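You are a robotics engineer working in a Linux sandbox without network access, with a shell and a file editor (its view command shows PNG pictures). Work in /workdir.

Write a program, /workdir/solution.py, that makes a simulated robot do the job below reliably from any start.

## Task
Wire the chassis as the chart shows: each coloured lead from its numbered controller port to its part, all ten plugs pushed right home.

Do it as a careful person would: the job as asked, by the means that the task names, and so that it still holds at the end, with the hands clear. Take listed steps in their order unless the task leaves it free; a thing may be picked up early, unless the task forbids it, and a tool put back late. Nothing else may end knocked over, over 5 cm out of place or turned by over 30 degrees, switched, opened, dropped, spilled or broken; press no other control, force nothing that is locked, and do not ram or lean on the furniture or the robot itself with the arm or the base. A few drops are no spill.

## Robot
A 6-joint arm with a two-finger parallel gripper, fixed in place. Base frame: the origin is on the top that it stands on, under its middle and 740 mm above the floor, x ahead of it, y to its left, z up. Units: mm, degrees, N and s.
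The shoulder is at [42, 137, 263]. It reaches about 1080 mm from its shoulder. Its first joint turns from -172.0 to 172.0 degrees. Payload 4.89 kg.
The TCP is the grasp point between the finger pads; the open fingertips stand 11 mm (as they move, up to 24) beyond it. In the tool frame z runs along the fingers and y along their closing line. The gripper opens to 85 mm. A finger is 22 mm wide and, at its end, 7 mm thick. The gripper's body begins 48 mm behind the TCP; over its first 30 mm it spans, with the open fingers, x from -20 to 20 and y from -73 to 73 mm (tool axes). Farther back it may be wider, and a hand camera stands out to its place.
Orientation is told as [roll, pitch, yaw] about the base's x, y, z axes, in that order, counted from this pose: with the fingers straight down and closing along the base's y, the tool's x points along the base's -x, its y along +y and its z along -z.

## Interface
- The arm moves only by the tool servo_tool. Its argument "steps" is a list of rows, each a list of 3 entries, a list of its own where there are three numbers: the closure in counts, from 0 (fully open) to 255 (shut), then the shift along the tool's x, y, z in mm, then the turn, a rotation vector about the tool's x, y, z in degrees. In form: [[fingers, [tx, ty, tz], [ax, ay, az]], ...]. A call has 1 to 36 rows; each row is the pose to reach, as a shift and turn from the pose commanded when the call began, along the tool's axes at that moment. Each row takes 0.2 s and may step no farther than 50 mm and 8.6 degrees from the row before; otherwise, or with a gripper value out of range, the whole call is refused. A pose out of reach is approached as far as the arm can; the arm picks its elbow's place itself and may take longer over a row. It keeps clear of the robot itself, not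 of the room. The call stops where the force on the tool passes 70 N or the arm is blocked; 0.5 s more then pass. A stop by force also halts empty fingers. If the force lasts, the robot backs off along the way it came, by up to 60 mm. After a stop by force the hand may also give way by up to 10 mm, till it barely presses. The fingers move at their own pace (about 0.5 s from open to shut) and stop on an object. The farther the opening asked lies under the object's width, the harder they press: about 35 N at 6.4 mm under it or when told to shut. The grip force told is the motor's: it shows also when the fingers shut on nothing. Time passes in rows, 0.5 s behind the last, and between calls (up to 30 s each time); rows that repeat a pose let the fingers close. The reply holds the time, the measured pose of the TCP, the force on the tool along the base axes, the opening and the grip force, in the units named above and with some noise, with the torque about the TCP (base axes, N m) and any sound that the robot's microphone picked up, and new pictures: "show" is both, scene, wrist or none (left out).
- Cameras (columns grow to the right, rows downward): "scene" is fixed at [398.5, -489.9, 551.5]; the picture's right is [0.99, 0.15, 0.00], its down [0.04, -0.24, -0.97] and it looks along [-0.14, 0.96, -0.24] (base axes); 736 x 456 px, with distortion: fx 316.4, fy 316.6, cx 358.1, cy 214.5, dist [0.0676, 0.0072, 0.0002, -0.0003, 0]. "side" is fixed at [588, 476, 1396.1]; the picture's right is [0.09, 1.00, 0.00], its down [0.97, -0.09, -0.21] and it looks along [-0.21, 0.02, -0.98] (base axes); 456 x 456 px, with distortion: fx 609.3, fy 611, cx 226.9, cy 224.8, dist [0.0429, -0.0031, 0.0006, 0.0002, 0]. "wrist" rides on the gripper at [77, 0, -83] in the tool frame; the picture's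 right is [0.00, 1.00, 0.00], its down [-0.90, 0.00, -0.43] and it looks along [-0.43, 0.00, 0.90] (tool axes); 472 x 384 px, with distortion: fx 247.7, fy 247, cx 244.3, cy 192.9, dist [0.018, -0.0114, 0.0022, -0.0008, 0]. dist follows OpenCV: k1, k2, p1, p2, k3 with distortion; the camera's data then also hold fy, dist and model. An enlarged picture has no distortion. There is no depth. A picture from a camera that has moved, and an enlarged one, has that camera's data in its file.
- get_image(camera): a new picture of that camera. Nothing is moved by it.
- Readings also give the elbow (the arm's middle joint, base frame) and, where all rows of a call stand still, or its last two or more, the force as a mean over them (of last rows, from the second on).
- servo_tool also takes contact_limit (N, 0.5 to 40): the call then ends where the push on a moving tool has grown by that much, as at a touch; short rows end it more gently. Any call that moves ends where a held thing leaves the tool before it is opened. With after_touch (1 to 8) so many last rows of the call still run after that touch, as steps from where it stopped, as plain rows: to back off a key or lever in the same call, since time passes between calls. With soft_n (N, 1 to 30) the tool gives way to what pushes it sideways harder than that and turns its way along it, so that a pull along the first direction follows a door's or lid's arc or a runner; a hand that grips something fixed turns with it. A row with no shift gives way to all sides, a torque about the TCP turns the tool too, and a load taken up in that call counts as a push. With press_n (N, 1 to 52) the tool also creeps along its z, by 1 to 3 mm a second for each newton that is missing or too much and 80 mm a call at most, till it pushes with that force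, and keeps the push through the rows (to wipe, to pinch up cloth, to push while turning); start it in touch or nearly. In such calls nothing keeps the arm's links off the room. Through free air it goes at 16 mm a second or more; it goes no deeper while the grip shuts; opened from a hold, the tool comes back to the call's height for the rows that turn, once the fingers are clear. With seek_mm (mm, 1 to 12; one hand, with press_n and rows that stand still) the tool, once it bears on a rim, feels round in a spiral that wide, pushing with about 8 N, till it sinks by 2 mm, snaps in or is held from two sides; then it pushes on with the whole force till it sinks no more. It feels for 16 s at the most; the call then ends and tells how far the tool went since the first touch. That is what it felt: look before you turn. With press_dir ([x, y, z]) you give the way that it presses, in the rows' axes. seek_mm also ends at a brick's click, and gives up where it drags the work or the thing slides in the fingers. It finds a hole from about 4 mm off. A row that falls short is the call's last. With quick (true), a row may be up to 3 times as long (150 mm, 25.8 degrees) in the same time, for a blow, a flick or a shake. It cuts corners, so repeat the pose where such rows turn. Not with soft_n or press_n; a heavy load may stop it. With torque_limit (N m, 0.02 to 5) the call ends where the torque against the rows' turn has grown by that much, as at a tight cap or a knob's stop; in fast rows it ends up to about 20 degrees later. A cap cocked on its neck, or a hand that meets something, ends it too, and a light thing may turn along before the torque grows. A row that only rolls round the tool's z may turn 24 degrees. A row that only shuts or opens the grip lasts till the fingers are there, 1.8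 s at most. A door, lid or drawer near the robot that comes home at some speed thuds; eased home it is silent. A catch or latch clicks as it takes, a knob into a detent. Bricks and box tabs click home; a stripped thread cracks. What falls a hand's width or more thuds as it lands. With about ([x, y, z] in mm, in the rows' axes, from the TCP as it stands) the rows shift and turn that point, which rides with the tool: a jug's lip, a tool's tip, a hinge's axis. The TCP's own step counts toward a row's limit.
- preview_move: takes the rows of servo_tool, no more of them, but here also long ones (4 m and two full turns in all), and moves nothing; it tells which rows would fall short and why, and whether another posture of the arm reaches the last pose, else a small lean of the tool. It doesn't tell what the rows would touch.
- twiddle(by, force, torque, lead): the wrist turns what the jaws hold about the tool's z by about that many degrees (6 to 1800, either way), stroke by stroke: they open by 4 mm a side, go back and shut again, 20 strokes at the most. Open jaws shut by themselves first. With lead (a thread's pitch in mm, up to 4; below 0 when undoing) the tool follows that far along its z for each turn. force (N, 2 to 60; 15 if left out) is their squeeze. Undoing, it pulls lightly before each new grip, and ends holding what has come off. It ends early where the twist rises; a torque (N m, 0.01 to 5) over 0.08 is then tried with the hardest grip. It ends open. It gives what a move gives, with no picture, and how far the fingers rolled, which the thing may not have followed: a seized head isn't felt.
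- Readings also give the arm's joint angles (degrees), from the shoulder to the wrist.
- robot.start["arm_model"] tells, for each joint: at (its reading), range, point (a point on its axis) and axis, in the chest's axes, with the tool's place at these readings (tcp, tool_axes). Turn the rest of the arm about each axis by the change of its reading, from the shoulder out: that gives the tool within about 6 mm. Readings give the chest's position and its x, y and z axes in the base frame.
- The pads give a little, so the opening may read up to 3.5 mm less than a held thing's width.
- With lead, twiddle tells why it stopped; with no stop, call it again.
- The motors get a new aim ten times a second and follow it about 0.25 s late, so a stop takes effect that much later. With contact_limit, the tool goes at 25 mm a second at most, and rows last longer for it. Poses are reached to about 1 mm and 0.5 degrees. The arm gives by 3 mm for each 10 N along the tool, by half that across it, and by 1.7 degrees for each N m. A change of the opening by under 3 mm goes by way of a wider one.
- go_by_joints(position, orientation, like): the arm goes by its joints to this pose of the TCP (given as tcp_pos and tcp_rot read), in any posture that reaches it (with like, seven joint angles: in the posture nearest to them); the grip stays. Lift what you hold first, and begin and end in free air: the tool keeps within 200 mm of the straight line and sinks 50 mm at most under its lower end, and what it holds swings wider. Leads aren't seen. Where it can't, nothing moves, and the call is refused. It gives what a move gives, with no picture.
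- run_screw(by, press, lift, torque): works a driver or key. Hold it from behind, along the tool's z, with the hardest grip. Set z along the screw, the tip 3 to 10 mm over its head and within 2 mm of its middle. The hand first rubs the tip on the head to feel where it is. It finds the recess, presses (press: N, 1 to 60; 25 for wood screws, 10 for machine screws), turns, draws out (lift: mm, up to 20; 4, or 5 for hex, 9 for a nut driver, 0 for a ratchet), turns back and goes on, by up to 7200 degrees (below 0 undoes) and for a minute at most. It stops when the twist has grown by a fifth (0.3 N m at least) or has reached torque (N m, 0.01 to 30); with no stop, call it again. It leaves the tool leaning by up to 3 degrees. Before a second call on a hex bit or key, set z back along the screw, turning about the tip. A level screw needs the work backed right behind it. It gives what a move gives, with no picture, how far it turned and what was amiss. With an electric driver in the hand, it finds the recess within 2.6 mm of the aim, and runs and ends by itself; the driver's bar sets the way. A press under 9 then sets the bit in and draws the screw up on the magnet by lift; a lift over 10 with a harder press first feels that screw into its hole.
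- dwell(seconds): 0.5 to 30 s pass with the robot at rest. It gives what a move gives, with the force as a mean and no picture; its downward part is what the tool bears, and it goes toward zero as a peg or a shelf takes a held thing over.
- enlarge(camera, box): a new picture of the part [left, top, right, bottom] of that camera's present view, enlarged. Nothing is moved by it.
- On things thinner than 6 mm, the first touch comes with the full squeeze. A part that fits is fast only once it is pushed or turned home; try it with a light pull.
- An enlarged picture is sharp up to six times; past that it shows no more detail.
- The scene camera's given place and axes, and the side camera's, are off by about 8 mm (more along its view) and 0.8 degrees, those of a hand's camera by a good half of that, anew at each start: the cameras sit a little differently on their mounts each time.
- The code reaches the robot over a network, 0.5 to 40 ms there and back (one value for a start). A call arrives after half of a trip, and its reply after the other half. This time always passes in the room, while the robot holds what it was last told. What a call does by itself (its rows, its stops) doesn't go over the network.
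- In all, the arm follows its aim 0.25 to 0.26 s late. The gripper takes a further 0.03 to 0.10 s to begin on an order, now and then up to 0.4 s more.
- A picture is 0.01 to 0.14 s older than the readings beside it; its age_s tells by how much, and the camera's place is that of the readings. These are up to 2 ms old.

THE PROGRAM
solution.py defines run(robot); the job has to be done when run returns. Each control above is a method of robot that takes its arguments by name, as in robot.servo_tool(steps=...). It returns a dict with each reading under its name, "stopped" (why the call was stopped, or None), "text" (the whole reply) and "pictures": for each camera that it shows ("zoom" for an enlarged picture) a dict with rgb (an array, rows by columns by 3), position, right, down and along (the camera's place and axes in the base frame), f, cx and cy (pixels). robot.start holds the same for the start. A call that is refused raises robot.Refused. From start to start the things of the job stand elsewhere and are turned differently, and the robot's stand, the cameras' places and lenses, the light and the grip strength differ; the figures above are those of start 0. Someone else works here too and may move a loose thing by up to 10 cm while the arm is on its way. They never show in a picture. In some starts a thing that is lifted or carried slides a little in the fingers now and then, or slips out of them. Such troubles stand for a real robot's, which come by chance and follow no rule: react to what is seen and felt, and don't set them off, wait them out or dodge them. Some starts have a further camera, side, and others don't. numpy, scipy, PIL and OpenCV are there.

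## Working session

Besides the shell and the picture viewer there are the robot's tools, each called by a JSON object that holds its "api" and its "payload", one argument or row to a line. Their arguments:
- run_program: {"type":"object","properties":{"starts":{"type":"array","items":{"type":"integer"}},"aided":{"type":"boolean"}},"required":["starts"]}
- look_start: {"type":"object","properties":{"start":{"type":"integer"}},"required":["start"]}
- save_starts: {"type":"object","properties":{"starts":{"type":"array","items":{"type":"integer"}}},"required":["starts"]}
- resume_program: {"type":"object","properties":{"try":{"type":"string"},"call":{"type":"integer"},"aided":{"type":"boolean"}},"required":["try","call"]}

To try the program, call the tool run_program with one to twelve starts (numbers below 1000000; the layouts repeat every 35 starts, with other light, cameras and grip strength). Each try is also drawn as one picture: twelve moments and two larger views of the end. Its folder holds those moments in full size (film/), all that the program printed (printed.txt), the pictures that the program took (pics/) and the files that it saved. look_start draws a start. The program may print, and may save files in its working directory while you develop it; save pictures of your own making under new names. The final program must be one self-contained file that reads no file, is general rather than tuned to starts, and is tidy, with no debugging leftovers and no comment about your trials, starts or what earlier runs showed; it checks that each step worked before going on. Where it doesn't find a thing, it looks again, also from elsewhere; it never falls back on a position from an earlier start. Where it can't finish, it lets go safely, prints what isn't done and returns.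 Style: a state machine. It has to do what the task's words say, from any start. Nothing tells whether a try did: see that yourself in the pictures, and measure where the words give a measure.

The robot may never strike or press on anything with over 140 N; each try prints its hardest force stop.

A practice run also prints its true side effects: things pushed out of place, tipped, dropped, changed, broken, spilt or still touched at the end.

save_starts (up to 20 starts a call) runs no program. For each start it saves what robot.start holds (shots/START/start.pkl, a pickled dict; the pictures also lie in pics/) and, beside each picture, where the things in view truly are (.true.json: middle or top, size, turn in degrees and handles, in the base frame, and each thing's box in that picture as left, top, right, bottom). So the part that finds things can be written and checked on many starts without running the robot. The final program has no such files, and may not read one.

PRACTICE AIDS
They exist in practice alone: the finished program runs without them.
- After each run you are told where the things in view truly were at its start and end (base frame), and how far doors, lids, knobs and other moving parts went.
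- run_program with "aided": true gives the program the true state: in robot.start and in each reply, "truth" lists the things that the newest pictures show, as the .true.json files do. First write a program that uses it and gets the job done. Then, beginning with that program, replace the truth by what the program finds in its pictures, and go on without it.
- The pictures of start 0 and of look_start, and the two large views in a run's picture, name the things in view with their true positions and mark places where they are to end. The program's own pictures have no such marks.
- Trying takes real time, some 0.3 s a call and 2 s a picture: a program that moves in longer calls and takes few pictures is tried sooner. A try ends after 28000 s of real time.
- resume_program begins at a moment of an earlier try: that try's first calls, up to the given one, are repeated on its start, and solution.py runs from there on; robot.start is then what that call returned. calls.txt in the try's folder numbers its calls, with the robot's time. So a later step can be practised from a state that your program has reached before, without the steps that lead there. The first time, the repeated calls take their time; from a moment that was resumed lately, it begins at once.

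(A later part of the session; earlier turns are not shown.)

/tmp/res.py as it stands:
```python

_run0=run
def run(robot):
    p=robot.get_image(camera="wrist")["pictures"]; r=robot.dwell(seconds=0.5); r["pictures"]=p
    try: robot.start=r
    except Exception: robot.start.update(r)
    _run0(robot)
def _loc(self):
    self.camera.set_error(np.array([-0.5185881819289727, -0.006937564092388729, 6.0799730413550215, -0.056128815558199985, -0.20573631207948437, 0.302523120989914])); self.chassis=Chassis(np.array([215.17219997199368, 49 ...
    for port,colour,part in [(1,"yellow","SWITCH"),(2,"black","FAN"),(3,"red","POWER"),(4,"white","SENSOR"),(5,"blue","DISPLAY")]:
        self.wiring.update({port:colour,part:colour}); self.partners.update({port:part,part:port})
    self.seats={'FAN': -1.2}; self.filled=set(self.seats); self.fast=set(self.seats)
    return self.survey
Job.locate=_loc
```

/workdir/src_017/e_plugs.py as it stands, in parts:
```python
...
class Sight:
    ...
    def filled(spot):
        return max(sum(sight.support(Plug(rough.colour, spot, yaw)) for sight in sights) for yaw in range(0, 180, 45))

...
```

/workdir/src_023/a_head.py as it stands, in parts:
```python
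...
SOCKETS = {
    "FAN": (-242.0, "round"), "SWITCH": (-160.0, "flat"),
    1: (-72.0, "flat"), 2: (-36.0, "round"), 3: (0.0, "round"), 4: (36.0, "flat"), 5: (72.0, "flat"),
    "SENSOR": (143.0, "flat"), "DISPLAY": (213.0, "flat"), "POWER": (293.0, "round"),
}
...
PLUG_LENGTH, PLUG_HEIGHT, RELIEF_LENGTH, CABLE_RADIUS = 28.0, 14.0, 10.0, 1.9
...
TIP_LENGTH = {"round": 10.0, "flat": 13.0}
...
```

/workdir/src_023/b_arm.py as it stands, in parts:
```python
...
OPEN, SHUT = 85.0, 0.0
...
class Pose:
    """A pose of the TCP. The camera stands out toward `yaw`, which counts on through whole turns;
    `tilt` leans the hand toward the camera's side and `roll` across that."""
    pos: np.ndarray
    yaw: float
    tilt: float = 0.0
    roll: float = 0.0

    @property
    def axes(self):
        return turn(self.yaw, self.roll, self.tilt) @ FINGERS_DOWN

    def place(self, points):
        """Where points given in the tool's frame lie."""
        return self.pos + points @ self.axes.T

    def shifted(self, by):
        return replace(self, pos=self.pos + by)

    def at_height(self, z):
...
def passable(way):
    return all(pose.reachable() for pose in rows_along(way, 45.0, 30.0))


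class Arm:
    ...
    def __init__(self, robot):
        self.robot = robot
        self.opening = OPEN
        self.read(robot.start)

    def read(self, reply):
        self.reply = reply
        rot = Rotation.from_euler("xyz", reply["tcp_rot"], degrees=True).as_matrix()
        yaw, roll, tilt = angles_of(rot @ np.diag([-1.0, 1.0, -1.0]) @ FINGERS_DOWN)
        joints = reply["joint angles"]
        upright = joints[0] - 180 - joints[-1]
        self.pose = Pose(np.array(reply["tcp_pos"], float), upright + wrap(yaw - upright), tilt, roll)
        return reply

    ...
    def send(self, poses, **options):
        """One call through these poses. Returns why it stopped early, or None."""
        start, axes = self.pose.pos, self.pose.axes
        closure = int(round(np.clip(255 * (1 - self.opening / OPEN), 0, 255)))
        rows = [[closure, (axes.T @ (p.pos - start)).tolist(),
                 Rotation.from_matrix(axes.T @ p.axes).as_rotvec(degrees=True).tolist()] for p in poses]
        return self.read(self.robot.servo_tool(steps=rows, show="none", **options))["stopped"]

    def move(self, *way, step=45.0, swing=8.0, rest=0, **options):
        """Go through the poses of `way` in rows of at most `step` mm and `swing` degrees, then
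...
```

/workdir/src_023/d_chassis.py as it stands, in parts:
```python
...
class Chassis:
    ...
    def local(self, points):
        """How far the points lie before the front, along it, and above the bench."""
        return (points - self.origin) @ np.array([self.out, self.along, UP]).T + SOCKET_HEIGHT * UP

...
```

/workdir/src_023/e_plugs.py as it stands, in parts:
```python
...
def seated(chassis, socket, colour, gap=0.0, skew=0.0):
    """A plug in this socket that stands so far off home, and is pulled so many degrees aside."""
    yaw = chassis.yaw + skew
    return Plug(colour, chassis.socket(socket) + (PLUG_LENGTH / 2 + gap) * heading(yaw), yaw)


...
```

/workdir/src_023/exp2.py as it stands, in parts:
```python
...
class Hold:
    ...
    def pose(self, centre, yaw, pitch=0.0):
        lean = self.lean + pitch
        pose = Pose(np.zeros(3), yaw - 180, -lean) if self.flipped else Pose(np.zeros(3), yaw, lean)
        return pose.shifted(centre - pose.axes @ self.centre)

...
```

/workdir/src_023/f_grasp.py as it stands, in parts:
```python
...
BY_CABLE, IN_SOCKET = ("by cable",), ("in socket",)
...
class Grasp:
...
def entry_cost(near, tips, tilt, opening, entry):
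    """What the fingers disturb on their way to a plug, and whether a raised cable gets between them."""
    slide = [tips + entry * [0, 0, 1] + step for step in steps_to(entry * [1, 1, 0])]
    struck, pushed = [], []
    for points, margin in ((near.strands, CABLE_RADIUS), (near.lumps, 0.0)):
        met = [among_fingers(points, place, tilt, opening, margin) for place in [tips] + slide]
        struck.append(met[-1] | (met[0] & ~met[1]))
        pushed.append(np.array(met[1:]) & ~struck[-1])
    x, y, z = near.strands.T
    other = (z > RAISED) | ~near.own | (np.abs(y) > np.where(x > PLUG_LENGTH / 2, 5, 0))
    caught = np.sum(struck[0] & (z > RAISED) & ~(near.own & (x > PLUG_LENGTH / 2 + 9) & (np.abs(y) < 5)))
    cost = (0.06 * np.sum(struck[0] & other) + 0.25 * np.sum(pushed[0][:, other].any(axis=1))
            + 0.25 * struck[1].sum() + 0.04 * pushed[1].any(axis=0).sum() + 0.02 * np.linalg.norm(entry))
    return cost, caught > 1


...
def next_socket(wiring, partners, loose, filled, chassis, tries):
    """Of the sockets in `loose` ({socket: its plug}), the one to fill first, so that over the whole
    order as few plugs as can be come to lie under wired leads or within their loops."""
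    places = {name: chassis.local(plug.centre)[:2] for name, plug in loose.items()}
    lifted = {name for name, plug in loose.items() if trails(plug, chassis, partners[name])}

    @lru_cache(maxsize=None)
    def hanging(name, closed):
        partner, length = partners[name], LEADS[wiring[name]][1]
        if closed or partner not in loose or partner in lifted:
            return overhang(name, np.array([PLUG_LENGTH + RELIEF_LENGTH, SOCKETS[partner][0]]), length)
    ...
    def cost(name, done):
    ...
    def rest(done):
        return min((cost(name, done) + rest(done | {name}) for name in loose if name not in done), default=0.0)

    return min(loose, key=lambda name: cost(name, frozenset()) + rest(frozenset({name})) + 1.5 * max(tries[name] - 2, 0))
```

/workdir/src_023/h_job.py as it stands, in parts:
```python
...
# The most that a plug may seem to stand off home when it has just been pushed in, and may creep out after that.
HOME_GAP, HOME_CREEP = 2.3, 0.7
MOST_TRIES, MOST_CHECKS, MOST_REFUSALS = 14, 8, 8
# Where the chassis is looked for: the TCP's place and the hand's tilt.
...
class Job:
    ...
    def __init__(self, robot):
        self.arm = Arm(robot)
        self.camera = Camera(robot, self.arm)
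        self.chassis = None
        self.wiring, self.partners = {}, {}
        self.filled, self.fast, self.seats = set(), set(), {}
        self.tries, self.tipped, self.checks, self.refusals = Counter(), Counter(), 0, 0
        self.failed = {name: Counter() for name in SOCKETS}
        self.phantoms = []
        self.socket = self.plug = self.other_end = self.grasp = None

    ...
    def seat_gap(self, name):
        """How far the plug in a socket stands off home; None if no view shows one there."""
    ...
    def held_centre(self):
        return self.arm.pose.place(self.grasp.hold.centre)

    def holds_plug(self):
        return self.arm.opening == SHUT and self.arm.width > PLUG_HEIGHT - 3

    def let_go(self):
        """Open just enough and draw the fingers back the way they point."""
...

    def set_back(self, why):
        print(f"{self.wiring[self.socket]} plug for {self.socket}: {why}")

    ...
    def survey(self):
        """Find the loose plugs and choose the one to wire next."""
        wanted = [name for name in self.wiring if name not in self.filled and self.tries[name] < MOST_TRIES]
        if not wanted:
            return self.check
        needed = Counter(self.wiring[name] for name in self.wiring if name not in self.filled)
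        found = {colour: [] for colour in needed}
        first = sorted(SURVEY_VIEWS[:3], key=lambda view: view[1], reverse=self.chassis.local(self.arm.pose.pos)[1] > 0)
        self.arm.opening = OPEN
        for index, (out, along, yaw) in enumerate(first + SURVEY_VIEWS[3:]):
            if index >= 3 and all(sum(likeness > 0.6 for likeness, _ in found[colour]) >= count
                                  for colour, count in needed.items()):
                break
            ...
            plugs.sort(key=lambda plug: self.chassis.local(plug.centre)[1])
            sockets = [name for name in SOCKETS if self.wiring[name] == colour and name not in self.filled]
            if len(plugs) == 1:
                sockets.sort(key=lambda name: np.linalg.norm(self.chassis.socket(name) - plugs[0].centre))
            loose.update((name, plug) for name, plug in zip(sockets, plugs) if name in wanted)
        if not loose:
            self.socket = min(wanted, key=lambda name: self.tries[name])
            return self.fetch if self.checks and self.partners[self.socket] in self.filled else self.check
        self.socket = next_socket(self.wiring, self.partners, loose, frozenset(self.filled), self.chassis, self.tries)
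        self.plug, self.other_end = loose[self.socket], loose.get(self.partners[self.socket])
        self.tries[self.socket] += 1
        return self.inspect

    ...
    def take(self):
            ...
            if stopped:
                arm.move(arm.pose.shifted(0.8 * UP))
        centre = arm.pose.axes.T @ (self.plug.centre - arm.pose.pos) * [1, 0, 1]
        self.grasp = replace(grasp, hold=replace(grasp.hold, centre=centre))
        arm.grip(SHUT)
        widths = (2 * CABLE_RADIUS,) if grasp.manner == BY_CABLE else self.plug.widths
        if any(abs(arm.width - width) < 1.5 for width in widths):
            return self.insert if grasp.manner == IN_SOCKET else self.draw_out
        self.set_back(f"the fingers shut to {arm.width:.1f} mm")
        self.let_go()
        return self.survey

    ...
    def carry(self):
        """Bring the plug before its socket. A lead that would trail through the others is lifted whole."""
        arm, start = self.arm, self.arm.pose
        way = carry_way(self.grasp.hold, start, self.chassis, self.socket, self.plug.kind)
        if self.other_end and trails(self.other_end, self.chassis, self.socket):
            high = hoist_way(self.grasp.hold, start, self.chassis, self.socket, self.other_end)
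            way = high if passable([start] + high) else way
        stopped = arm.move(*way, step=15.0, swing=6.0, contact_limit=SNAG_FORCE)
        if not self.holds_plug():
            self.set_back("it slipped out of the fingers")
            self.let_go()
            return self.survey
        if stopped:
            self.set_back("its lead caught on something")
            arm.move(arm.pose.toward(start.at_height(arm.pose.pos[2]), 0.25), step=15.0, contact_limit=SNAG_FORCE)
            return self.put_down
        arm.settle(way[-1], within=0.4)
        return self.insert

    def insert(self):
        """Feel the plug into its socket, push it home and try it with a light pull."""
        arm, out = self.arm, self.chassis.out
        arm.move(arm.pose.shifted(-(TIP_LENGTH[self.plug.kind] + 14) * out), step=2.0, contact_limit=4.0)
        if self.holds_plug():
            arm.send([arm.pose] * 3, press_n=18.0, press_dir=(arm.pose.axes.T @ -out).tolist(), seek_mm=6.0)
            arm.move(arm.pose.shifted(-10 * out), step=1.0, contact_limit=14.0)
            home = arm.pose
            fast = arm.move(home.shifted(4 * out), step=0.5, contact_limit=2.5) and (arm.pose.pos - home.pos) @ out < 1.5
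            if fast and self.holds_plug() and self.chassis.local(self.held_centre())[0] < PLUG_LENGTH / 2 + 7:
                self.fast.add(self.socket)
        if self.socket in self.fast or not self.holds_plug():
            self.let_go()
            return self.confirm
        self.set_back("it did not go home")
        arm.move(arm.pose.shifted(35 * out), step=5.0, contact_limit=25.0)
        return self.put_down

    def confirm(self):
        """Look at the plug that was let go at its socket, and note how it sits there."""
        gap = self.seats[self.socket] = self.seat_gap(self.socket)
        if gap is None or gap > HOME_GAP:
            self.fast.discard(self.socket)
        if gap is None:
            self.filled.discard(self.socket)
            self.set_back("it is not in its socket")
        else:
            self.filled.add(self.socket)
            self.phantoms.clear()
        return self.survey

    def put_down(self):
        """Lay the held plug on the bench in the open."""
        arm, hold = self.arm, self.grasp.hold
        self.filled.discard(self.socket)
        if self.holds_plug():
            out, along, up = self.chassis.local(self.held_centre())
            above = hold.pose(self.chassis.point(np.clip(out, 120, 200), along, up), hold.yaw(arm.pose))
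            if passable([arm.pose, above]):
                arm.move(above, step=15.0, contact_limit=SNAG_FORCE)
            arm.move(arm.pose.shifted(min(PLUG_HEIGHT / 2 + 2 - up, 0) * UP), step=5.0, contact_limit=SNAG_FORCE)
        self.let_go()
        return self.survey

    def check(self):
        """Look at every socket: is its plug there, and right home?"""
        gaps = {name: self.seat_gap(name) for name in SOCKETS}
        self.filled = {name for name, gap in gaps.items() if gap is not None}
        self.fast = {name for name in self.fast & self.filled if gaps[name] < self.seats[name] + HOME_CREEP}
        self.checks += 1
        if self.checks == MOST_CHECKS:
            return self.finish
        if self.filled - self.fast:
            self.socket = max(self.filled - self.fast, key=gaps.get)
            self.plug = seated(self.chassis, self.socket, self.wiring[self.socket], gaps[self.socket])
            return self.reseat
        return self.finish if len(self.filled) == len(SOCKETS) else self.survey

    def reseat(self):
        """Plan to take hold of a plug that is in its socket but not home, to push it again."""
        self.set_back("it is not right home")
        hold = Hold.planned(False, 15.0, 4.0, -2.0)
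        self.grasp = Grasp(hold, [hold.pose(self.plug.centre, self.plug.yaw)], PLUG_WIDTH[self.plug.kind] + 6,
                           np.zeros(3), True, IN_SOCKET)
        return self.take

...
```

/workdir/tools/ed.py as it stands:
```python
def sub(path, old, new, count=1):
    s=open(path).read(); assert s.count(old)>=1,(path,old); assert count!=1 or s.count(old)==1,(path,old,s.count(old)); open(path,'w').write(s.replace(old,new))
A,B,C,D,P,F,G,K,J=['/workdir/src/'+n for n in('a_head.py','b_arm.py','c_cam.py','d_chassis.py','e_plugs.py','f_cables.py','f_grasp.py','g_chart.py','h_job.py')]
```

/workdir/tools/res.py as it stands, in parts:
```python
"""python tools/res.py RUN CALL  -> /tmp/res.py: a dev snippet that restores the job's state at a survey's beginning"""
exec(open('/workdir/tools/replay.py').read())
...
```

```bash
cd /workdir && python tools/order.py 0 > /tmp/o_old.txt; python - <<'E'
exec(open('tools/ed.py').read())
sub(G,'''            + 0.25 * struck[1].sum() + 0.04 * pushed[1].any(axis=0).sum() + 0.02 * np.linalg.norm(entry))''',
'''            + 0.25 * struck[1].sum() + 0.04 * pushed[1].any(axis=0).sum()
            + 0.02 * np.linalg.norm(entry) + 0.06 * max(entry[0] - 12, 0))''')
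sub(G,'''        return min((cost(name, done) + rest(done | {name}) for name in loose if name not in done), default=0.0)
''','''        left = [name for name in loose if name not in done]
        on_top = [name for name in left if name in lifted and partners[name] in done]
        return min((cost(name, done) + rest(done | {name}) for name in on_top or left), default=0.0)
''')
sub(G,'''    order as few plugs as can be come to lie under wired leads or within their loops."""''',
'''    order as few plugs as can be come to lie under wired leads or within their loops. A lead that has
    to be lifted whole comes down on top of the others, and is finished before they are moved."""''')
sub(B,'''        self.opening = OPEN
        self.read(robot.start)''','''        self.opening, self.heard = OPEN, ""
        self.read(robot.start)''')
sub(B,'''        self.reply = reply
''','''        self.reply = reply
        self.heard += str(reply.get("heard", ""))
''')
sub(B,'''    @property
    def force(self):
        return np.array(self.reply.get("mean force", self.reply["force"]), float)
''','''    def has_heard(self, sound):
        """Whether this sound came since it was last asked for."""
        before, self.heard = self.heard, self.heard.replace(sound, "")
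        return sound in before
''')
sub(J,'HOME_GAP, HOME_CREEP = 2.3, 0.7','HOME_GAP, HOME_CREEP = 3.0, 0.7')
sub(J,'MOST_TRIES, MOST_CHECKS, MOST_REFUSALS = 14, 8, 8','MOST_TRIES, MOST_CHECKS, MOST_REFUSALS = 14, 12, 8')
sub(J,'self.filled, self.fast, self.seats = set(), set(), {}','self.filled, self.snapped, self.fast, self.seats = set(), set(), set(), {}')
sub(J,'self.socket = self.plug = self.other_end = self.grasp = None','self.socket = self.on_top = self.plug = self.other_end = self.grasp = None')
sub(J,'''    def set_back(self, why):''','''    def wanted(self):
        """The empty sockets that are not given up."""
        return [name for name in SOCKETS if name not in self.filled and self.tries[name] < MOST_TRIES]

    def set_back(self, why):''')
sub(J,'''        wanted = [name for name in self.wiring if name not in self.filled and self.tries[name] < MOST_TRIES]
        if not wanted:
            return self.check''','''        wanted = self.wanted()
        if self.arm.has_heard("pop") or not wanted:
            return self.check''')
sub(J,'''        self.socket = next_socket(self.wiring, self.partners, loose, frozenset(self.filled), self.chassis, self.tries)
''','''        if self.on_top in loose and self.tries[self.on_top] < 3:
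            self.socket = self.on_top
        else:
            self.socket = next_socket(self.wiring, self.partners, loose, frozenset(self.filled), self.chassis, self.tries)
''')
sub(J,'''            way = high if passable([start] + high) else way
''','''            way = high if passable([start] + high) else way
            self.on_top = self.partners[self.socket]
''')
sub(J,'''        self.set_back(f"the fingers shut to {arm.width:.1f} mm")
''','''        self.set_back(f"the fingers shut to {arm.width:.1f} mm")
        self.filled.discard(self.socket)
''')
old=open(J).read()
a=old.index('    def insert('); b=old.index('    def put_down(')
new='''    def insert(self):
        """Feel the plug into its socket, push it till it snaps home, and try it with a light pull."""
        arm, out, sticks = self.arm, self.chassis.out, False
        if self.grasp.manner != IN_SOCKET:
            self.snapped.discard(self.socket)
        arm.has_heard("snap")
        arm.move(arm.pose.shifted(-(TIP_LENGTH[self.plug.kind] + 14) * out), step=2.0, contact_limit=4.0)
        if self.holds_plug():
            arm.send([arm.pose] * 3, press_n=18.0, press_dir=(arm.pose.axes.T @ -out).tolist(), seek_mm=6.0)
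            arm.move(arm.pose.shifted(-10 * out), step=1.0, contact_limit=14.0)
            home = arm.pose
            sticks = (arm.move(home.shifted(4 * out), step=0.5, contact_limit=2.5) and (arm.pose.pos - home.pos) @ out < 1.5
                      and self.chassis.local(self.held_centre())[0] < PLUG_LENGTH / 2 + 7)
        if arm.has_heard("snap"):
            self.snapped.add(self.socket)
        if sticks and self.socket in self.snapped:
            self.fast.add(self.socket)
        if sticks or not self.holds_plug():
            self.let_go()
            return self.confirm
        self.set_back("it did not go home")
        arm.move(arm.pose.shifted(35 * out), step=5.0, contact_limit=25.0)
        return self.put_down

    def confirm(self):
        """Look at the plug that was let go at its socket, and note how it sits there."""
        gap = self.seats[self.socket] = self.seat_gap(self.socket)
        if gap is None or gap > HOME_GAP:
            self.fast.discard(self.socket)
        if gap is None:
            self.filled.discard(self.socket)
            self.set_back("it is not in its socket")
            return self.survey
        self.filled.add(self.socket)
        self.phantoms.clear()
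        return self.survey if self.socket in self.fast or self.grasp.manner == IN_SOCKET else self.reseat

'''
open(J,'w').write(old[:a]+new+old[b:])
sub(J,'''        self.checks += 1
        if self.checks == MOST_CHECKS:
            return self.finish
        if self.filled - self.fast:
            self.socket = max(self.filled - self.fast, key=gaps.get)
            self.plug = seated(self.chassis, self.socket, self.wiring[self.socket], gaps[self.socket])
            return self.reseat
        return self.finish if len(self.filled) == len(SOCKETS) else self.survey
''','''        self.checks += 1
        if self.checks >= MOST_CHECKS:
            return self.finish
        if self.filled - self.fast:
            self.socket = max(self.filled - self.fast, key=gaps.get)
            self.seats[self.socket] = gaps[self.socket]
            return self.reseat
        return self.survey if self.wanted() else self.finish
''')
sub(J,'''        self.set_back("it is not right home")
''','''        self.set_back("it is not right home")
        self.plug = seated(self.chassis, self.socket, self.wiring[self.socket], self.seats[self.socket])
''')
sub('tools/res.py','self.fast=set(self.seats)','self.fast=set(self.seats); self.snapped=set(self.seats)')
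E
grep -n '\.force\b' src/[a-h]*.py; python tools/order.py 0 > /tmp/o_new.txt; for f in old new; do echo $f $(grep -o '\*' /tmp/o_$f.txt | wc -l) $(grep -o '@' /tmp/o_$f.txt | wc -l); done; cut -c1-70 /tmp/o_new.txt
```

```text
src/exp2.py:68:            s=arm.move(at(-2),step=2.5,contact_limit=5); print(' off',off[1:],'->',gap(),arm.force,extra(arm.reply))
src/exp2.py:72:                t0=arm.reply['time']; arm.send([arm.pose]*3,press_n=20,press_dir=d,seek_mm=5); print(' seek',round(arm.reply['time']-t0,1),gap(),arm.force,extra(arm.reply))
src/exp2.py:74:                t0=arm.reply['time']; arm.send([arm.pose]*8,press_n=20,press_dir=d); print(' press',round(arm.reply['time']-t0,1),gap(),arm.force,extra(arm.reply))
src/exp2.py:78:                s=arm.move(arm.pose.shifted(ch.out*1.5),step=1); print(' relax',gap(),arm.force)
src/exp2.py:80:                    s=arm.move(arm.pose.shifted(ch.out*0.7),step=1,rest=2); print(' pull',gap(),arm.force,extra(arm.reply)[:80])
src/exp2.py:81:                    if arm.force@ch.out<-3: break
old 8 3
new 10 2
0   | FAN 3 2 SWI POW 1 SEN 4 5 DIS             
1   | FAN 3 2 SWI POW 1 SEN 4 5 DIS             
2   | FAN 2 3* SWI POW 1 SEN@ 4 5 DIS           
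3   | FAN 3 2 SWI POW 1 SEN 4 5 DIS             
4   | FAN 3 2 SWI 1 5 DIS POW SEN 4             
5   | FAN 3 2 SWI 1 5 POW DIS SEN 4             
6   | FAN 3 2 SWI POW 1 SEN 4 5 DIS             
7   | FAN 3 SWI POW 2 1 SEN 4 5 DIS             
8   | FAN 3 2 SWI POW 1 SEN 4 5 DIS             
9   | FAN 2 3* SWI POW 1 SEN 4 5 DIS            
10  | 3 SWI POW SEN 4 FAN* 2 1 5 DIS            
11  | FAN 3 2 SWI POW 1 SEN 4 5 DIS             
12  | 5 DIS POW 2 SWI 3 1 SEN 4 FAN             
13  | FAN 3 2 SWI POW 1 SEN 4 5* DIS            
14  | FAN 3 2 SWI 1 5 DIS POW SEN 4             
15  | 3 SWI POW SEN* 4 FAN@ 2 1 5* DIS          
16  | 2 3 FAN SWI POW 1 SEN 4 5 DIS             
17  | 3 2 SWI POW 1 SEN 4 FAN 5* DIS            
18  | 3 SWI 1 5 POW DIS SEN 4 FAN* 2            
19  | FAN 3 2 SWI 1 5 POW DIS SEN 4             
20  | FAN 3 SWI POW 2 1 SEN 4 5* DIS            
21  | FAN SWI 1 3 POW 2 SEN 4 5 DIS             
22  | 2 3 FAN SWI POW 1 SEN 4 5 DIS             
23  | FAN 3 SWI POW 1 2 SEN 4 5* DIS            
24  | FAN 3 2 SWI POW 1 SEN 4 5 DIS             
25  | FAN 3 2 SWI POW 1 SEN 4 5 DIS             
26  | 3 2 SWI 1 5 DIS POW SEN 4 FAN             
27  | FAN 3 2 SWI 1 5 POW DIS SEN 4             
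28  | FAN 3 2 SWI 1 5 DIS POW SEN 4             
29  | FAN 3 SWI POW 2 1 SEN 4 5 DIS             
30  | FAN 3 2 SWI POW 1 SEN 4 5 DIS             
31  | 2 3 FAN SWI POW 1 SEN 4 5 DIS             
32  | FAN 3 2 SWI POW 1 SEN 4 5 DIS             
33  | FAN 3 2 SWI POW 1 SEN 4 5 DIS             
34  | FAN 3 2 SWI POW 1 SEN 4 5 DIS             
```

```bash
cd /workdir; ls; ls src; wc -l src/*; cat tools/order.py
```

```text
__pycache__
build.sh
pics
runs
shots
solution.py
src
src_012
src_015
src_017
src_023
start0
tools
view
a_head.py
b_arm.py
c_cam.py
d_chassis.py
dev_log.py
e_plugs.py
exp1.py
exp2.py
exp3.py
f_cables.py
f_grasp.py
g_chart.py
h_job.py
z_dev.py
   70 src/a_head.py
  160 src/b_arm.py
   90 src/c_cam.py
  112 src/d_chassis.py
   16 src/dev_log.py
  275 src/e_plugs.py
   30 src/exp1.py
   87 src/exp2.py
   13 src/exp3.py
   97 src/f_cables.py
  311 src/f_grasp.py
   87 src/g_chart.py
  421 src/h_job.py
   62 src/z_dev.py
 1831 total
exec(open('/workdir/tools/insp.py').read().split("if __name__")[0])
import json
ch=Chassis(np.array([214.5,498,48.]),0.)
W={'yellow':('SWITCH',1),'black':('FAN',2),'red':(3,'POWER'),'white':(4,'SENSOR'),'blue':(5,'DISPLAY')}
for d in sorted(glob.glob('/workdir/shots/*'),key=lambda d:int(d.split('/')[-1])):
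    Pl={}
    for f in glob.glob(d+'/pics/*.true.json'):
        J=json.load(open(f)); J=J if isinstance(J,list) else J.get('things',J)
        for t in J:
            if t['name'].endswith('plug'): Pl[(t['name'],tuple(t['centre']))]=t
    L=sorted(true_plugs(list(Pl.values())),key=lambda p:p[1][1]); line=d.split('/')[-1].ljust(3)
    for LINK in map(float,sys.argv[1:]):
        loose={W[c][sum(q[0]==c for q in L[:i])]:Plug(c,pt,phi) for i,(c,pt,phi,_) in enumerate(L)}; filled=set(); out=[]
        while loose:
            s=next_socket(WIR,PAR,loose,frozenset(filled),ch,Counter()); p=loose.pop(s); tag=str(s)[:3]
            pl=ch.local(p.centre)[:2]
            for o in filled-{PAR[s]}:
                h=overhang(o,np.array([38,SOCKETS[PAR[o]][0]]) if PAR[o] in filled or trails(loose[PAR[o]],ch,o) else ch.local(loose[PAR[o]].centre)[:2]+[24,0],LEADS[WIR[o]][1]); h=h[h[:,0]<(150 if PAR[o] in loose else 999)]; o_,a_=(h-pl).T
                if np.linalg.norm(h-pl,axis=1).min()<25: tag+='*'
                elif np.max(ramp(np.abs(a_),35,15)*ramp(o_,-35,-10))>.5 and (SOCKETS[o][0]>SOCKETS[s][0])==(SOCKETS[PAR[o]][0]>SOCKETS[s][0]): tag+='@'
            out.append(tag); filled.add(s)
            if PAR[s] in loose and trails(loose[PAR[s]],ch,s): loose[PAR[s]]=replace(loose[PAR[s]],centre=ch.point(190,SOCKETS[s][0]+100*np.sign(SOCKETS[PAR[s]][0]-SOCKETS[s][0]),7))
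        line+=' | '+' '.join(out).ljust(42)
    print(line)
```

```bash
cd /workdir; cat src/h_job.py
```

```text
# ------------------------------------------------------------------ the job

SNAG_FORCE = 4.5
# The most that a plug may seem to stand off home when it has just been pushed in, and may creep out after that.
HOME_GAP, HOME_CREEP = 3.0, 0.7
MOST_TRIES, MOST_CHECKS, MOST_REFUSALS = 14, 12, 8
# Where the chassis is looked for: the TCP's place and the hand's tilt.
SEARCH_VIEWS = [((340, 500, 170), 35), ((400, 500, 190), 35), ((370, 380, 180), 35), ((370, 620, 180), 35),
                ((460, 500, 220), 30), ((460, 330, 220), 30), ((460, 680, 220), 30)]
# Views of the sockets that calibrate the camera: place along the chassis, height, yaw, tilt, roll.
CALIBRATION_VIEWS = [(200, 100, 25, 42, 0), (40, 105, 0, 35, -25), (0, 80, 0, 22, 0), (-40, 105, 0, 35, 25),
                     (-170, 100, -28, 42, 0)]
# The camera's places for reading the chart, before the chassis, along it and up, and the zoom.
CHART_VIEWS = [(45, 40, 385, 1.3), (10, 110, 380, 1.3), (10, -40, 380, 1.3), (80, 40, 450, 1.5), (45, 40, 385, 1.0),
               (45, 200, 400, 1.0), (45, -150, 400, 1.0)]
# Views of the bench, before the chassis and along it, and the hand's yaw. The later ones serve while a
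# plug is missing.
SURVEY_VIEWS = [(200, -220, -3), (200, 20, -3), (200, 260, -3), (290, 140, -3), (290, -100, -3), (40, -120, -90),
                (40, 20, -90), (40, 160, -90), (270, 380, -3), (150, 140, -3), (150, -100, -3), (40, -180, -270),
                (270, -360, -3)]
# The camera's places for a close look at a plug, from the plug. They keep the bench's glare away from it.
CLOSE_VIEWS = [(100, 75, 190), (185, 0, 170), (100, -75, 190)]
VIEW_SIDES = (0, -25, -50, -75, -100, -300, -270)


class Job:
    """Each state does one step, checks it and returns the next state."""

    def __init__(self, robot):
        self.arm = Arm(robot)
        self.camera = Camera(robot, self.arm)
        self.chassis = None
        self.wiring, self.partners = {}, {}
        self.filled, self.snapped, self.fast, self.seats = set(), set(), set(), {}
        self.tries, self.tipped, self.checks, self.refusals = Counter(), Counter(), 0, 0
        self.failed = {name: Counter() for name in SOCKETS}
        self.phantoms = []
        self.socket = self.on_top = self.plug = self.other_end = self.grasp = None

    # ---- helpers

    def travel(self, goal, rest=1):
        """Go to a pose, above everything on the bench. Returns why it stopped early, or None."""
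        here = self.arm.pose
        way = [pose.at_height(max(pose.pos[2], CLEAR_HEIGHT)) for pose in (here, goal)]
        if not passable(way):
            way.insert(1, Pose(self.chassis.point(200, 0, 200), np.clip((here.yaw + goal.yaw) / 2, -200, -60)))
        if way[0].pos[2] < here.pos[2] + 1:
            way.pop(0)
        return self.arm.move(*way, *([goal] if goal.pos[2] < CLEAR_HEIGHT else []), rest=rest)

    def view_from(self, pose, point, zoom):
        """An enlarged view of a point from a pose; None if the arm can't get there."""
        self.arm.opening = OPEN
        return self.camera.look_at(point, zoom) if pose.reachable() and not self.travel(pose) else None

    def sight(self, view):
        wired = [seated(self.chassis, name, self.wiring[name]) for name in self.filled]
        return Sight(view, self.arm.width, self.chassis, wired)

    def close_sights(self, point, attempt):
        """Sights of a point on the bench, from the first side that the arm can take the most of them from."""
        sides = [[self.camera.pose_to_see(point, point + turn(yaw, 0, 0) @ place, yaw) for place in CLOSE_VIEWS]
                 for yaw in self.chassis.yaw + np.array([(0, -25, 25)[attempt % 3], *VIEW_SIDES])]
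        poses = max(sides, key=lambda poses: sum(pose.reachable() for pose in poses))
        return [self.sight(view) for view in (self.view_from(pose, point, 2.0) for pose in poses) if view]

    def seat_gap(self, name):
        """How far the plug in a socket stands off home; None if no view shows one there."""
        point = seated(self.chassis, name, self.wiring[name]).centre
        for along, yaw in ((-85, -90), (85, -270), (-150, -90), (150, -270)):
            place = self.chassis.point(48, SOCKETS[name][0] + along, 220)
            view = self.view_from(self.camera.pose_to_see(point, place, self.chassis.yaw + yaw), point, 2.5)
            gap = view and measure_gap(Sight(view, self.arm.width, self.chassis), self.chassis, name, self.wiring[name])
            if gap is not None:
                return gap
        return None

    def held_centre(self):
        return self.arm.pose.place(self.grasp.hold.centre)

    def holds_plug(self):
        return self.arm.opening == SHUT and self.arm.width > PLUG_HEIGHT - 3

    def let_go(self):
        """Open just enough and draw the fingers back the way they point."""
        arm = self.arm
        arm.grip(max(arm.width, PLUG_HEIGHT) + 5.5)
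        back = arm.pose.shifted(-25 * arm.pose.axes[:, 2])
        clear = back.at_height(max(back.pos[2], 105.0))
        if arm.move(back, clear, step=12.0, contact_limit=SNAG_FORCE):
            arm.move(arm.pose.shifted(-8 * UP))
            arm.grip(min(arm.opening + 20, OPEN))
            arm.move(clear, step=12.0, contact_limit=2 * SNAG_FORCE)

    def wanted(self):
        """The empty sockets that are not given up."""
        return [name for name in SOCKETS if name not in self.filled and self.tries[name] < MOST_TRIES]

    def set_back(self, why):
        print(f"{self.wiring[self.socket]} plug for {self.socket}: {why}")

    # ---- states

    def locate(self):
        """Find the chassis, and calibrate the camera on its sockets."""
        arm = self.arm
        height = max(arm.pose.pos[2], 340.0)
        bearing = np.degrees(np.arctan2(*(arm.pose.pos - ARM_ROOT)[1::-1]))
        outward = replace(arm.pose, pos=ARM_ROOT + 560 * heading(bearing - np.clip(bearing - 60, -10, 10)))
        arm.move(arm.pose.at_height(height), outward.at_height(height), Pose(np.array([340.0, 500.0, 330.0]), -90))
        for place, tilt in SEARCH_VIEWS:
            arm.move(Pose(np.array(place, float), 0, tilt), rest=1)
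            view = self.camera.look()
            chassis = guess_chassis(view)
            if chassis is None:
                continue
            seen = [(view, find_holes(view))]
            for along, up, yaw, tilt, roll in CALIBRATION_VIEWS:
                pose = Pose(chassis.point(75, along, up), chassis.yaw + yaw, tilt, roll)
                if pose.reachable() and not arm.move(pose, rest=1):
                    view = self.camera.look()
                    seen.append((view, find_holes(view)))
                for within in (14, 4):
                    sightings = [(view, match_holes(view, holes, chassis, within)) for view, holes in seen]
                    chassis, misfit = fit_chassis(self.camera, chassis, sightings)
            arm.move(arm.pose.at_height(170))
            if misfit < 0.5 and sum(len(found) for _, found in sightings) >= 18:
                self.chassis = chassis
                return self.read
            self.camera.set_error(np.zeros(6))
        print("The chassis was not found.")
        return self.finish

    def read(self):
        """Read from the chart, which stands behind the chassis, which lead joins which port and part."""
        for out, along, up, zoom in CHART_VIEWS:
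            point = self.chassis.point(-265, along, 115)
            pose = self.camera.pose_to_see(point, self.chassis.point(out, along, up), self.chassis.yaw, below=10)
            view = self.view_from(pose, point, zoom)
            rows = view and read_chart(view.rgb[::-1, ::-1])
            if rows:
                for port, colour, part in rows:
                    self.wiring.update({port: colour, part: colour})
                    self.partners.update({port: part, part: port})
                return self.survey
        print("The chart could not be read.")
        return self.finish

    def survey(self):
        """Find the loose plugs and choose the one to wire next."""
        wanted = self.wanted()
        if self.arm.has_heard("pop") or not wanted:
            return self.check
        needed = Counter(self.wiring[name] for name in self.wiring if name not in self.filled)
        found = {colour: [] for colour in needed}
        first = sorted(SURVEY_VIEWS[:3], key=lambda view: view[1], reverse=self.chassis.local(self.arm.pose.pos)[1] > 0)
        self.arm.opening = OPEN
        for index, (out, along, yaw) in enumerate(first + SURVEY_VIEWS[3:]):
            if index >= 3 and all(sum(likeness > 0.6 for likeness, _ in found[colour]) >= count
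                                  for colour, count in needed.items()):
                break
            poses = [Pose(self.chassis.point(out, along, 200), self.chassis.yaw + yaw - less, 15)
                     for less in (0, 17, 37, 62)]
            poses = [pose for pose in poses if pose.reachable()]
            if not poses or self.travel(poses[0]):
                continue
            sight = self.sight(self.camera.look())
            for colour in found:
                fresh = [(likeness - 0.15 * sum(other.colour == colour and np.linalg.norm(other.centre - plug.centre) < 15
                                                for other in self.phantoms), plug)
                         for likeness, plug in find_plugs(sight, self.chassis, colour)]
                found[colour] = distinct(found[colour] + fresh)

        loose = {}
        for colour, plugs in found.items():
            plugs = [plug for likeness, plug in plugs[:needed[colour]] if likeness > 0.2]
            plugs.sort(key=lambda plug: self.chassis.local(plug.centre)[1])
            sockets = [name for name in SOCKETS if self.wiring[name] == colour and name not in self.filled]
            if len(plugs) == 1:
                sockets.sort(key=lambda name: np.linalg.norm(self.chassis.socket(name) - plugs[0].centre))
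            loose.update((name, plug) for name, plug in zip(sockets, plugs) if name in wanted)
        if not loose:
            self.socket = min(wanted, key=lambda name: self.tries[name])
            return self.fetch if self.checks and self.partners[self.socket] in self.filled else self.check
        if self.on_top in loose and self.tries[self.on_top] < 3:
            self.socket = self.on_top
        else:
            self.socket = next_socket(self.wiring, self.partners, loose, frozenset(self.filled), self.chassis, self.tries)
        self.plug, self.other_end = loose[self.socket], loose.get(self.partners[self.socket])
        self.tries[self.socket] += 1
        return self.inspect

    def inspect(self):
        """Measure the chosen plug and what lies round it, and plan the grasp."""
        chassis, rough, partner = self.chassis, self.plug, self.partners[self.socket]
        sights = self.close_sights(rough.centre, self.tries[self.socket] - 1)
        self.plug = plug = measure_plug(sights, chassis, rough) if len(sights) > 1 else None
        if plug is None:
            self.phantoms.append(rough)
            self.set_back("not there at a close look")
            return self.survey
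        clutter = find_clutter(sights, chassis, plug)

        # The plug should swing round to its socket the way that leaves its cable in a plain loop.
        yaws = [chassis.yaw + wrap(plug.yaw - chassis.yaw)]
        side = np.sign(SOCKETS[self.socket][0] - SOCKETS[partner][0])
        if side * (yaws[0] - chassis.yaw) > 120:
            yaws.insert(0, yaws[0] - 360 * side)
        anchor = chassis.socket(partner) if partner in self.filled else None
        pull = plan_pull(plug, clutter, chassis, self.filled)
        grasp = plan_grasp(plug, yaws, clutter, chassis, self.filled, self.socket, anchor, self.failed[self.socket])
        self.grasp = (pull or grasp) if self.tries[self.socket] % 4 == 0 else (grasp or pull)
        if self.grasp is None:
            self.set_back("the fingers can't get at it")
            return self.survey
        return self.take

    def fetch(self):
        """A plug that is nowhere on the bench may hang over its edge: plan to draw it in by its cable."""
        chassis, anchor = self.chassis, SOCKETS[self.partners[self.socket]][0]
        self.tries[self.socket] += 1
        for along in anchor + np.array([0, 110, -110, 220, -220]):
            self.plug = Plug(self.wiring[self.socket], chassis.point(BENCH_DEPTH + 15, along, 0), chassis.yaw + 180)
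            sights = self.close_sights(chassis.point(BENCH_DEPTH - 50, along, 0), self.tries[self.socket])
            pull = len(sights) > 1 and plan_pull(self.plug, find_clutter(sights, chassis, self.plug), chassis, self.filled)
            if pull:
                goal = chassis.point(100, anchor + 150 * np.sign(SOCKETS[self.socket][0] - anchor), 120)
                self.grasp = replace(pull, escape=goal - pull.way[0].pos)
                return self.take
        self.set_back("it was not found")
        return self.check

    def take(self):
        """Bring the fingers beside the plug, or its cable, and shut them."""
        arm, grasp = self.arm, self.grasp
        arm.opening = grasp.opening
        above = grasp.way[0].shifted(-60 * grasp.way[0].axes[:, 2])
        self.failed[self.socket][grasp.manner] += 1
        if self.travel(above, rest=0):
            self.set_back("the way to it is blocked")
            self.failed[self.socket][grasp.hold.flipped] += 1
            return self.survey
        arm.settle(above)
        for goal in grasp.way:
            far = np.linalg.norm(goal.pos - arm.pose.pos)
            stopped = far > 4.5 and (arm.move(goal.toward(arm.pose, 4 / far), step=8.0, contact_limit=5.0)
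                                     or arm.move(goal, step=1.5, contact_limit=4.0))
            if stopped and np.linalg.norm(goal.pos - arm.pose.pos) > 3.5:
                self.set_back("the fingers met something")
                self.let_go()
                return self.survey
            if stopped:
                arm.move(arm.pose.shifted(0.8 * UP))
        centre = arm.pose.axes.T @ (self.plug.centre - arm.pose.pos) * [1, 0, 1]
        self.grasp = replace(grasp, hold=replace(grasp.hold, centre=centre))
        arm.grip(SHUT)
        widths = (2 * CABLE_RADIUS,) if grasp.manner == BY_CABLE else self.plug.widths
        if any(abs(arm.width - width) < 1.5 for width in widths):
            return self.insert if grasp.manner == IN_SOCKET else self.draw_out
        self.set_back(f"the fingers shut to {arm.width:.1f} mm")
        self.filled.discard(self.socket)
        self.let_go()
        return self.survey

    def draw_out(self):
        """Slide the plug out from among the other cables."""
        arm, grasp = self.arm, self.grasp
        lifted, stopped = arm.pose.shifted(DRAG_HEIGHT * UP), None
        if grasp.escape.any():
            stopped = arm.move(lifted, lifted.shifted(grasp.escape), step=10.0, contact_limit=SNAG_FORCE)
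        if stopped:
            self.set_back("it caught on something")
            arm.move(arm.pose.toward(lifted, 0.5), step=10.0, contact_limit=SNAG_FORCE)
        if stopped or not grasp.free:
            self.let_go()
            return self.survey
        return self.carry if self.plug.kind == "round" or abs(arm.width - PLUG_WIDTH["flat"]) < 1.5 else self.tip_over

    def tip_over(self):
        """Lean a flat plug that is not held by its narrow sides onto one edge, and push it over from there."""
        arm, hold, chassis = self.arm, self.grasp.hold, self.chassis
        yaw, opening = hold.yaw(arm.pose), arm.width + 5.5
        self.tipped[self.socket] += 1
        first = np.copysign(1, heading(yaw - 90) @ chassis.out) * (1 if self.tipped[self.socket] % 2 else -1)
        for roll in first * np.array([45, 35, 25, -45, -35, -25]):
            low = hold.pose(self.held_centre(), yaw, roll=roll)
            low = low.shifted((1.5 - chassis.local(hand_points(low, opening))[:, 2].min()) * UP)
            way = [low.shifted(12 * UP), low, low.shifted(22 * np.sign(roll) * heading(yaw - 90) + 4 * UP)]
            if can_enter(way, opening, chassis, self.filled):
                arm.move(arm.pose.shifted(10 * UP), way[0], step=10.0, swing=5.0, contact_limit=SNAG_FORCE)
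                arm.move(way[1], step=3.0, swing=5.0, contact_limit=SNAG_FORCE)
                arm.grip(opening)
                arm.move(arm.pose.shifted(way[2].pos - low.pos), step=3.0, contact_limit=SNAG_FORCE)
                self.let_go()
                return self.survey
        return self.put_down

    def carry(self):
        """Bring the plug before its socket. A lead that would trail through the others is lifted whole."""
        arm, start = self.arm, self.arm.pose
        way = carry_way(self.grasp.hold, start, self.chassis, self.socket, self.plug.kind)
        if self.other_end and trails(self.other_end, self.chassis, self.socket):
            high = hoist_way(self.grasp.hold, start, self.chassis, self.socket, self.other_end)
            way = high if passable([start] + high) else way
            self.on_top = self.partners[self.socket]
        stopped = arm.move(*way, step=15.0, swing=6.0, contact_limit=SNAG_FORCE)
        if not self.holds_plug():
            self.set_back("it slipped out of the fingers")
            self.let_go()
            return self.survey
        if stopped:
            self.set_back("its lead caught on something")
            arm.move(arm.pose.toward(start.at_height(arm.pose.pos[2]), 0.25), step=15.0, contact_limit=SNAG_FORCE)
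            return self.put_down
        arm.settle(way[-1], within=0.4)
        return self.insert

    def insert(self):
        """Feel the plug into its socket, push it till it snaps home, and try it with a light pull."""
        arm, out, sticks = self.arm, self.chassis.out, False
        if self.grasp.manner != IN_SOCKET:
            self.snapped.discard(self.socket)
        arm.has_heard("snap")
        arm.move(arm.pose.shifted(-(TIP_LENGTH[self.plug.kind] + 14) * out), step=2.0, contact_limit=4.0)
        if self.holds_plug():
            arm.send([arm.pose] * 3, press_n=18.0, press_dir=(arm.pose.axes.T @ -out).tolist(), seek_mm=6.0)
            arm.move(arm.pose.shifted(-10 * out), step=1.0, contact_limit=14.0)
            home = arm.pose
            sticks = (arm.move(home.shifted(4 * out), step=0.5, contact_limit=2.5) and (arm.pose.pos - home.pos) @ out < 1.5
                      and self.chassis.local(self.held_centre())[0] < PLUG_LENGTH / 2 + 7)
        if arm.has_heard("snap"):
            self.snapped.add(self.socket)
        if sticks and self.socket in self.snapped:
            self.fast.add(self.socket)
        if sticks or not self.holds_plug():
            self.let_go()
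            return self.confirm
        self.set_back("it did not go home")
        arm.move(arm.pose.shifted(35 * out), step=5.0, contact_limit=25.0)
        return self.put_down

    def confirm(self):
        """Look at the plug that was let go at its socket, and note how it sits there."""
        gap = self.seats[self.socket] = self.seat_gap(self.socket)
        if gap is None or gap > HOME_GAP:
            self.fast.discard(self.socket)
        if gap is None:
            self.filled.discard(self.socket)
            self.set_back("it is not in its socket")
            return self.survey
        self.filled.add(self.socket)
        self.phantoms.clear()
        return self.survey if self.socket in self.fast or self.grasp.manner == IN_SOCKET else self.reseat

    def put_down(self):
        """Lay the held plug on the bench in the open."""
        arm, hold = self.arm, self.grasp.hold
        self.filled.discard(self.socket)
        if self.holds_plug():
            out, along, up = self.chassis.local(self.held_centre())
            above = hold.pose(self.chassis.point(np.clip(out, 120, 200), along, up), hold.yaw(arm.pose))
            if passable([arm.pose, above]):
                arm.move(above, step=15.0, contact_limit=SNAG_FORCE)
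            arm.move(arm.pose.shifted(min(PLUG_HEIGHT / 2 + 2 - up, 0) * UP), step=5.0, contact_limit=SNAG_FORCE)
        self.let_go()
        return self.survey

    def check(self):
        """Look at every socket: is its plug there, and right home?"""
        gaps = {name: self.seat_gap(name) for name in SOCKETS}
        self.filled = {name for name, gap in gaps.items() if gap is not None}
        self.fast = {name for name in self.fast & self.filled if gaps[name] < self.seats[name] + HOME_CREEP}
        self.checks += 1
        if self.checks >= MOST_CHECKS:
            return self.finish
        if self.filled - self.fast:
            self.socket = max(self.filled - self.fast, key=gaps.get)
            self.seats[self.socket] = gaps[self.socket]
            return self.reseat
        return self.survey if self.wanted() else self.finish

    def reseat(self):
        """Plan to take hold of a plug that is in its socket but not home, to push it again."""
        self.set_back("it is not right home")
        self.plug = seated(self.chassis, self.socket, self.wiring[self.socket], self.seats[self.socket])
        hold = Hold.planned(False, 15.0, 4.0, -2.0)
        self.grasp = Grasp(hold, [hold.pose(self.plug.centre, self.plug.yaw)], PLUG_WIDTH[self.plug.kind] + 6,
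                           np.zeros(3), True, IN_SOCKET)
        return self.take

    def recover(self):
        """After a refused call: lay down what is held, and begin again from what can be seen."""
        if self.arm.opening == SHUT:
            self.put_down()
        return self.survey if self.wiring else self.read if self.chassis else self.locate

    def finish(self):
        """Take the hand away."""
        if self.chassis:
            self.travel(Pose(self.chassis.point(220, 0, 260), self.chassis.yaw - 3), rest=0)
        return None

    def run(self):
        """Go from state to state, and tell at the end what isn't done."""
        state = self.locate
        while state:
            try:
                state = state()
            except self.arm.robot.Refused as refusal:
                print(f"A call was refused: {refusal}")
                self.refusals += 1
                state = self.recover if self.refusals < MOST_REFUSALS else None
        if self.arm.opening == SHUT:
            self.arm.grip(OPEN / 2)
        missing = [str(name) for name in SOCKETS if name not in self.fast]
        print("Not done: the plugs of " + ", ".join(missing) if missing else "All ten plugs are home.")


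def run(robot):
    Job(robot).run()
```

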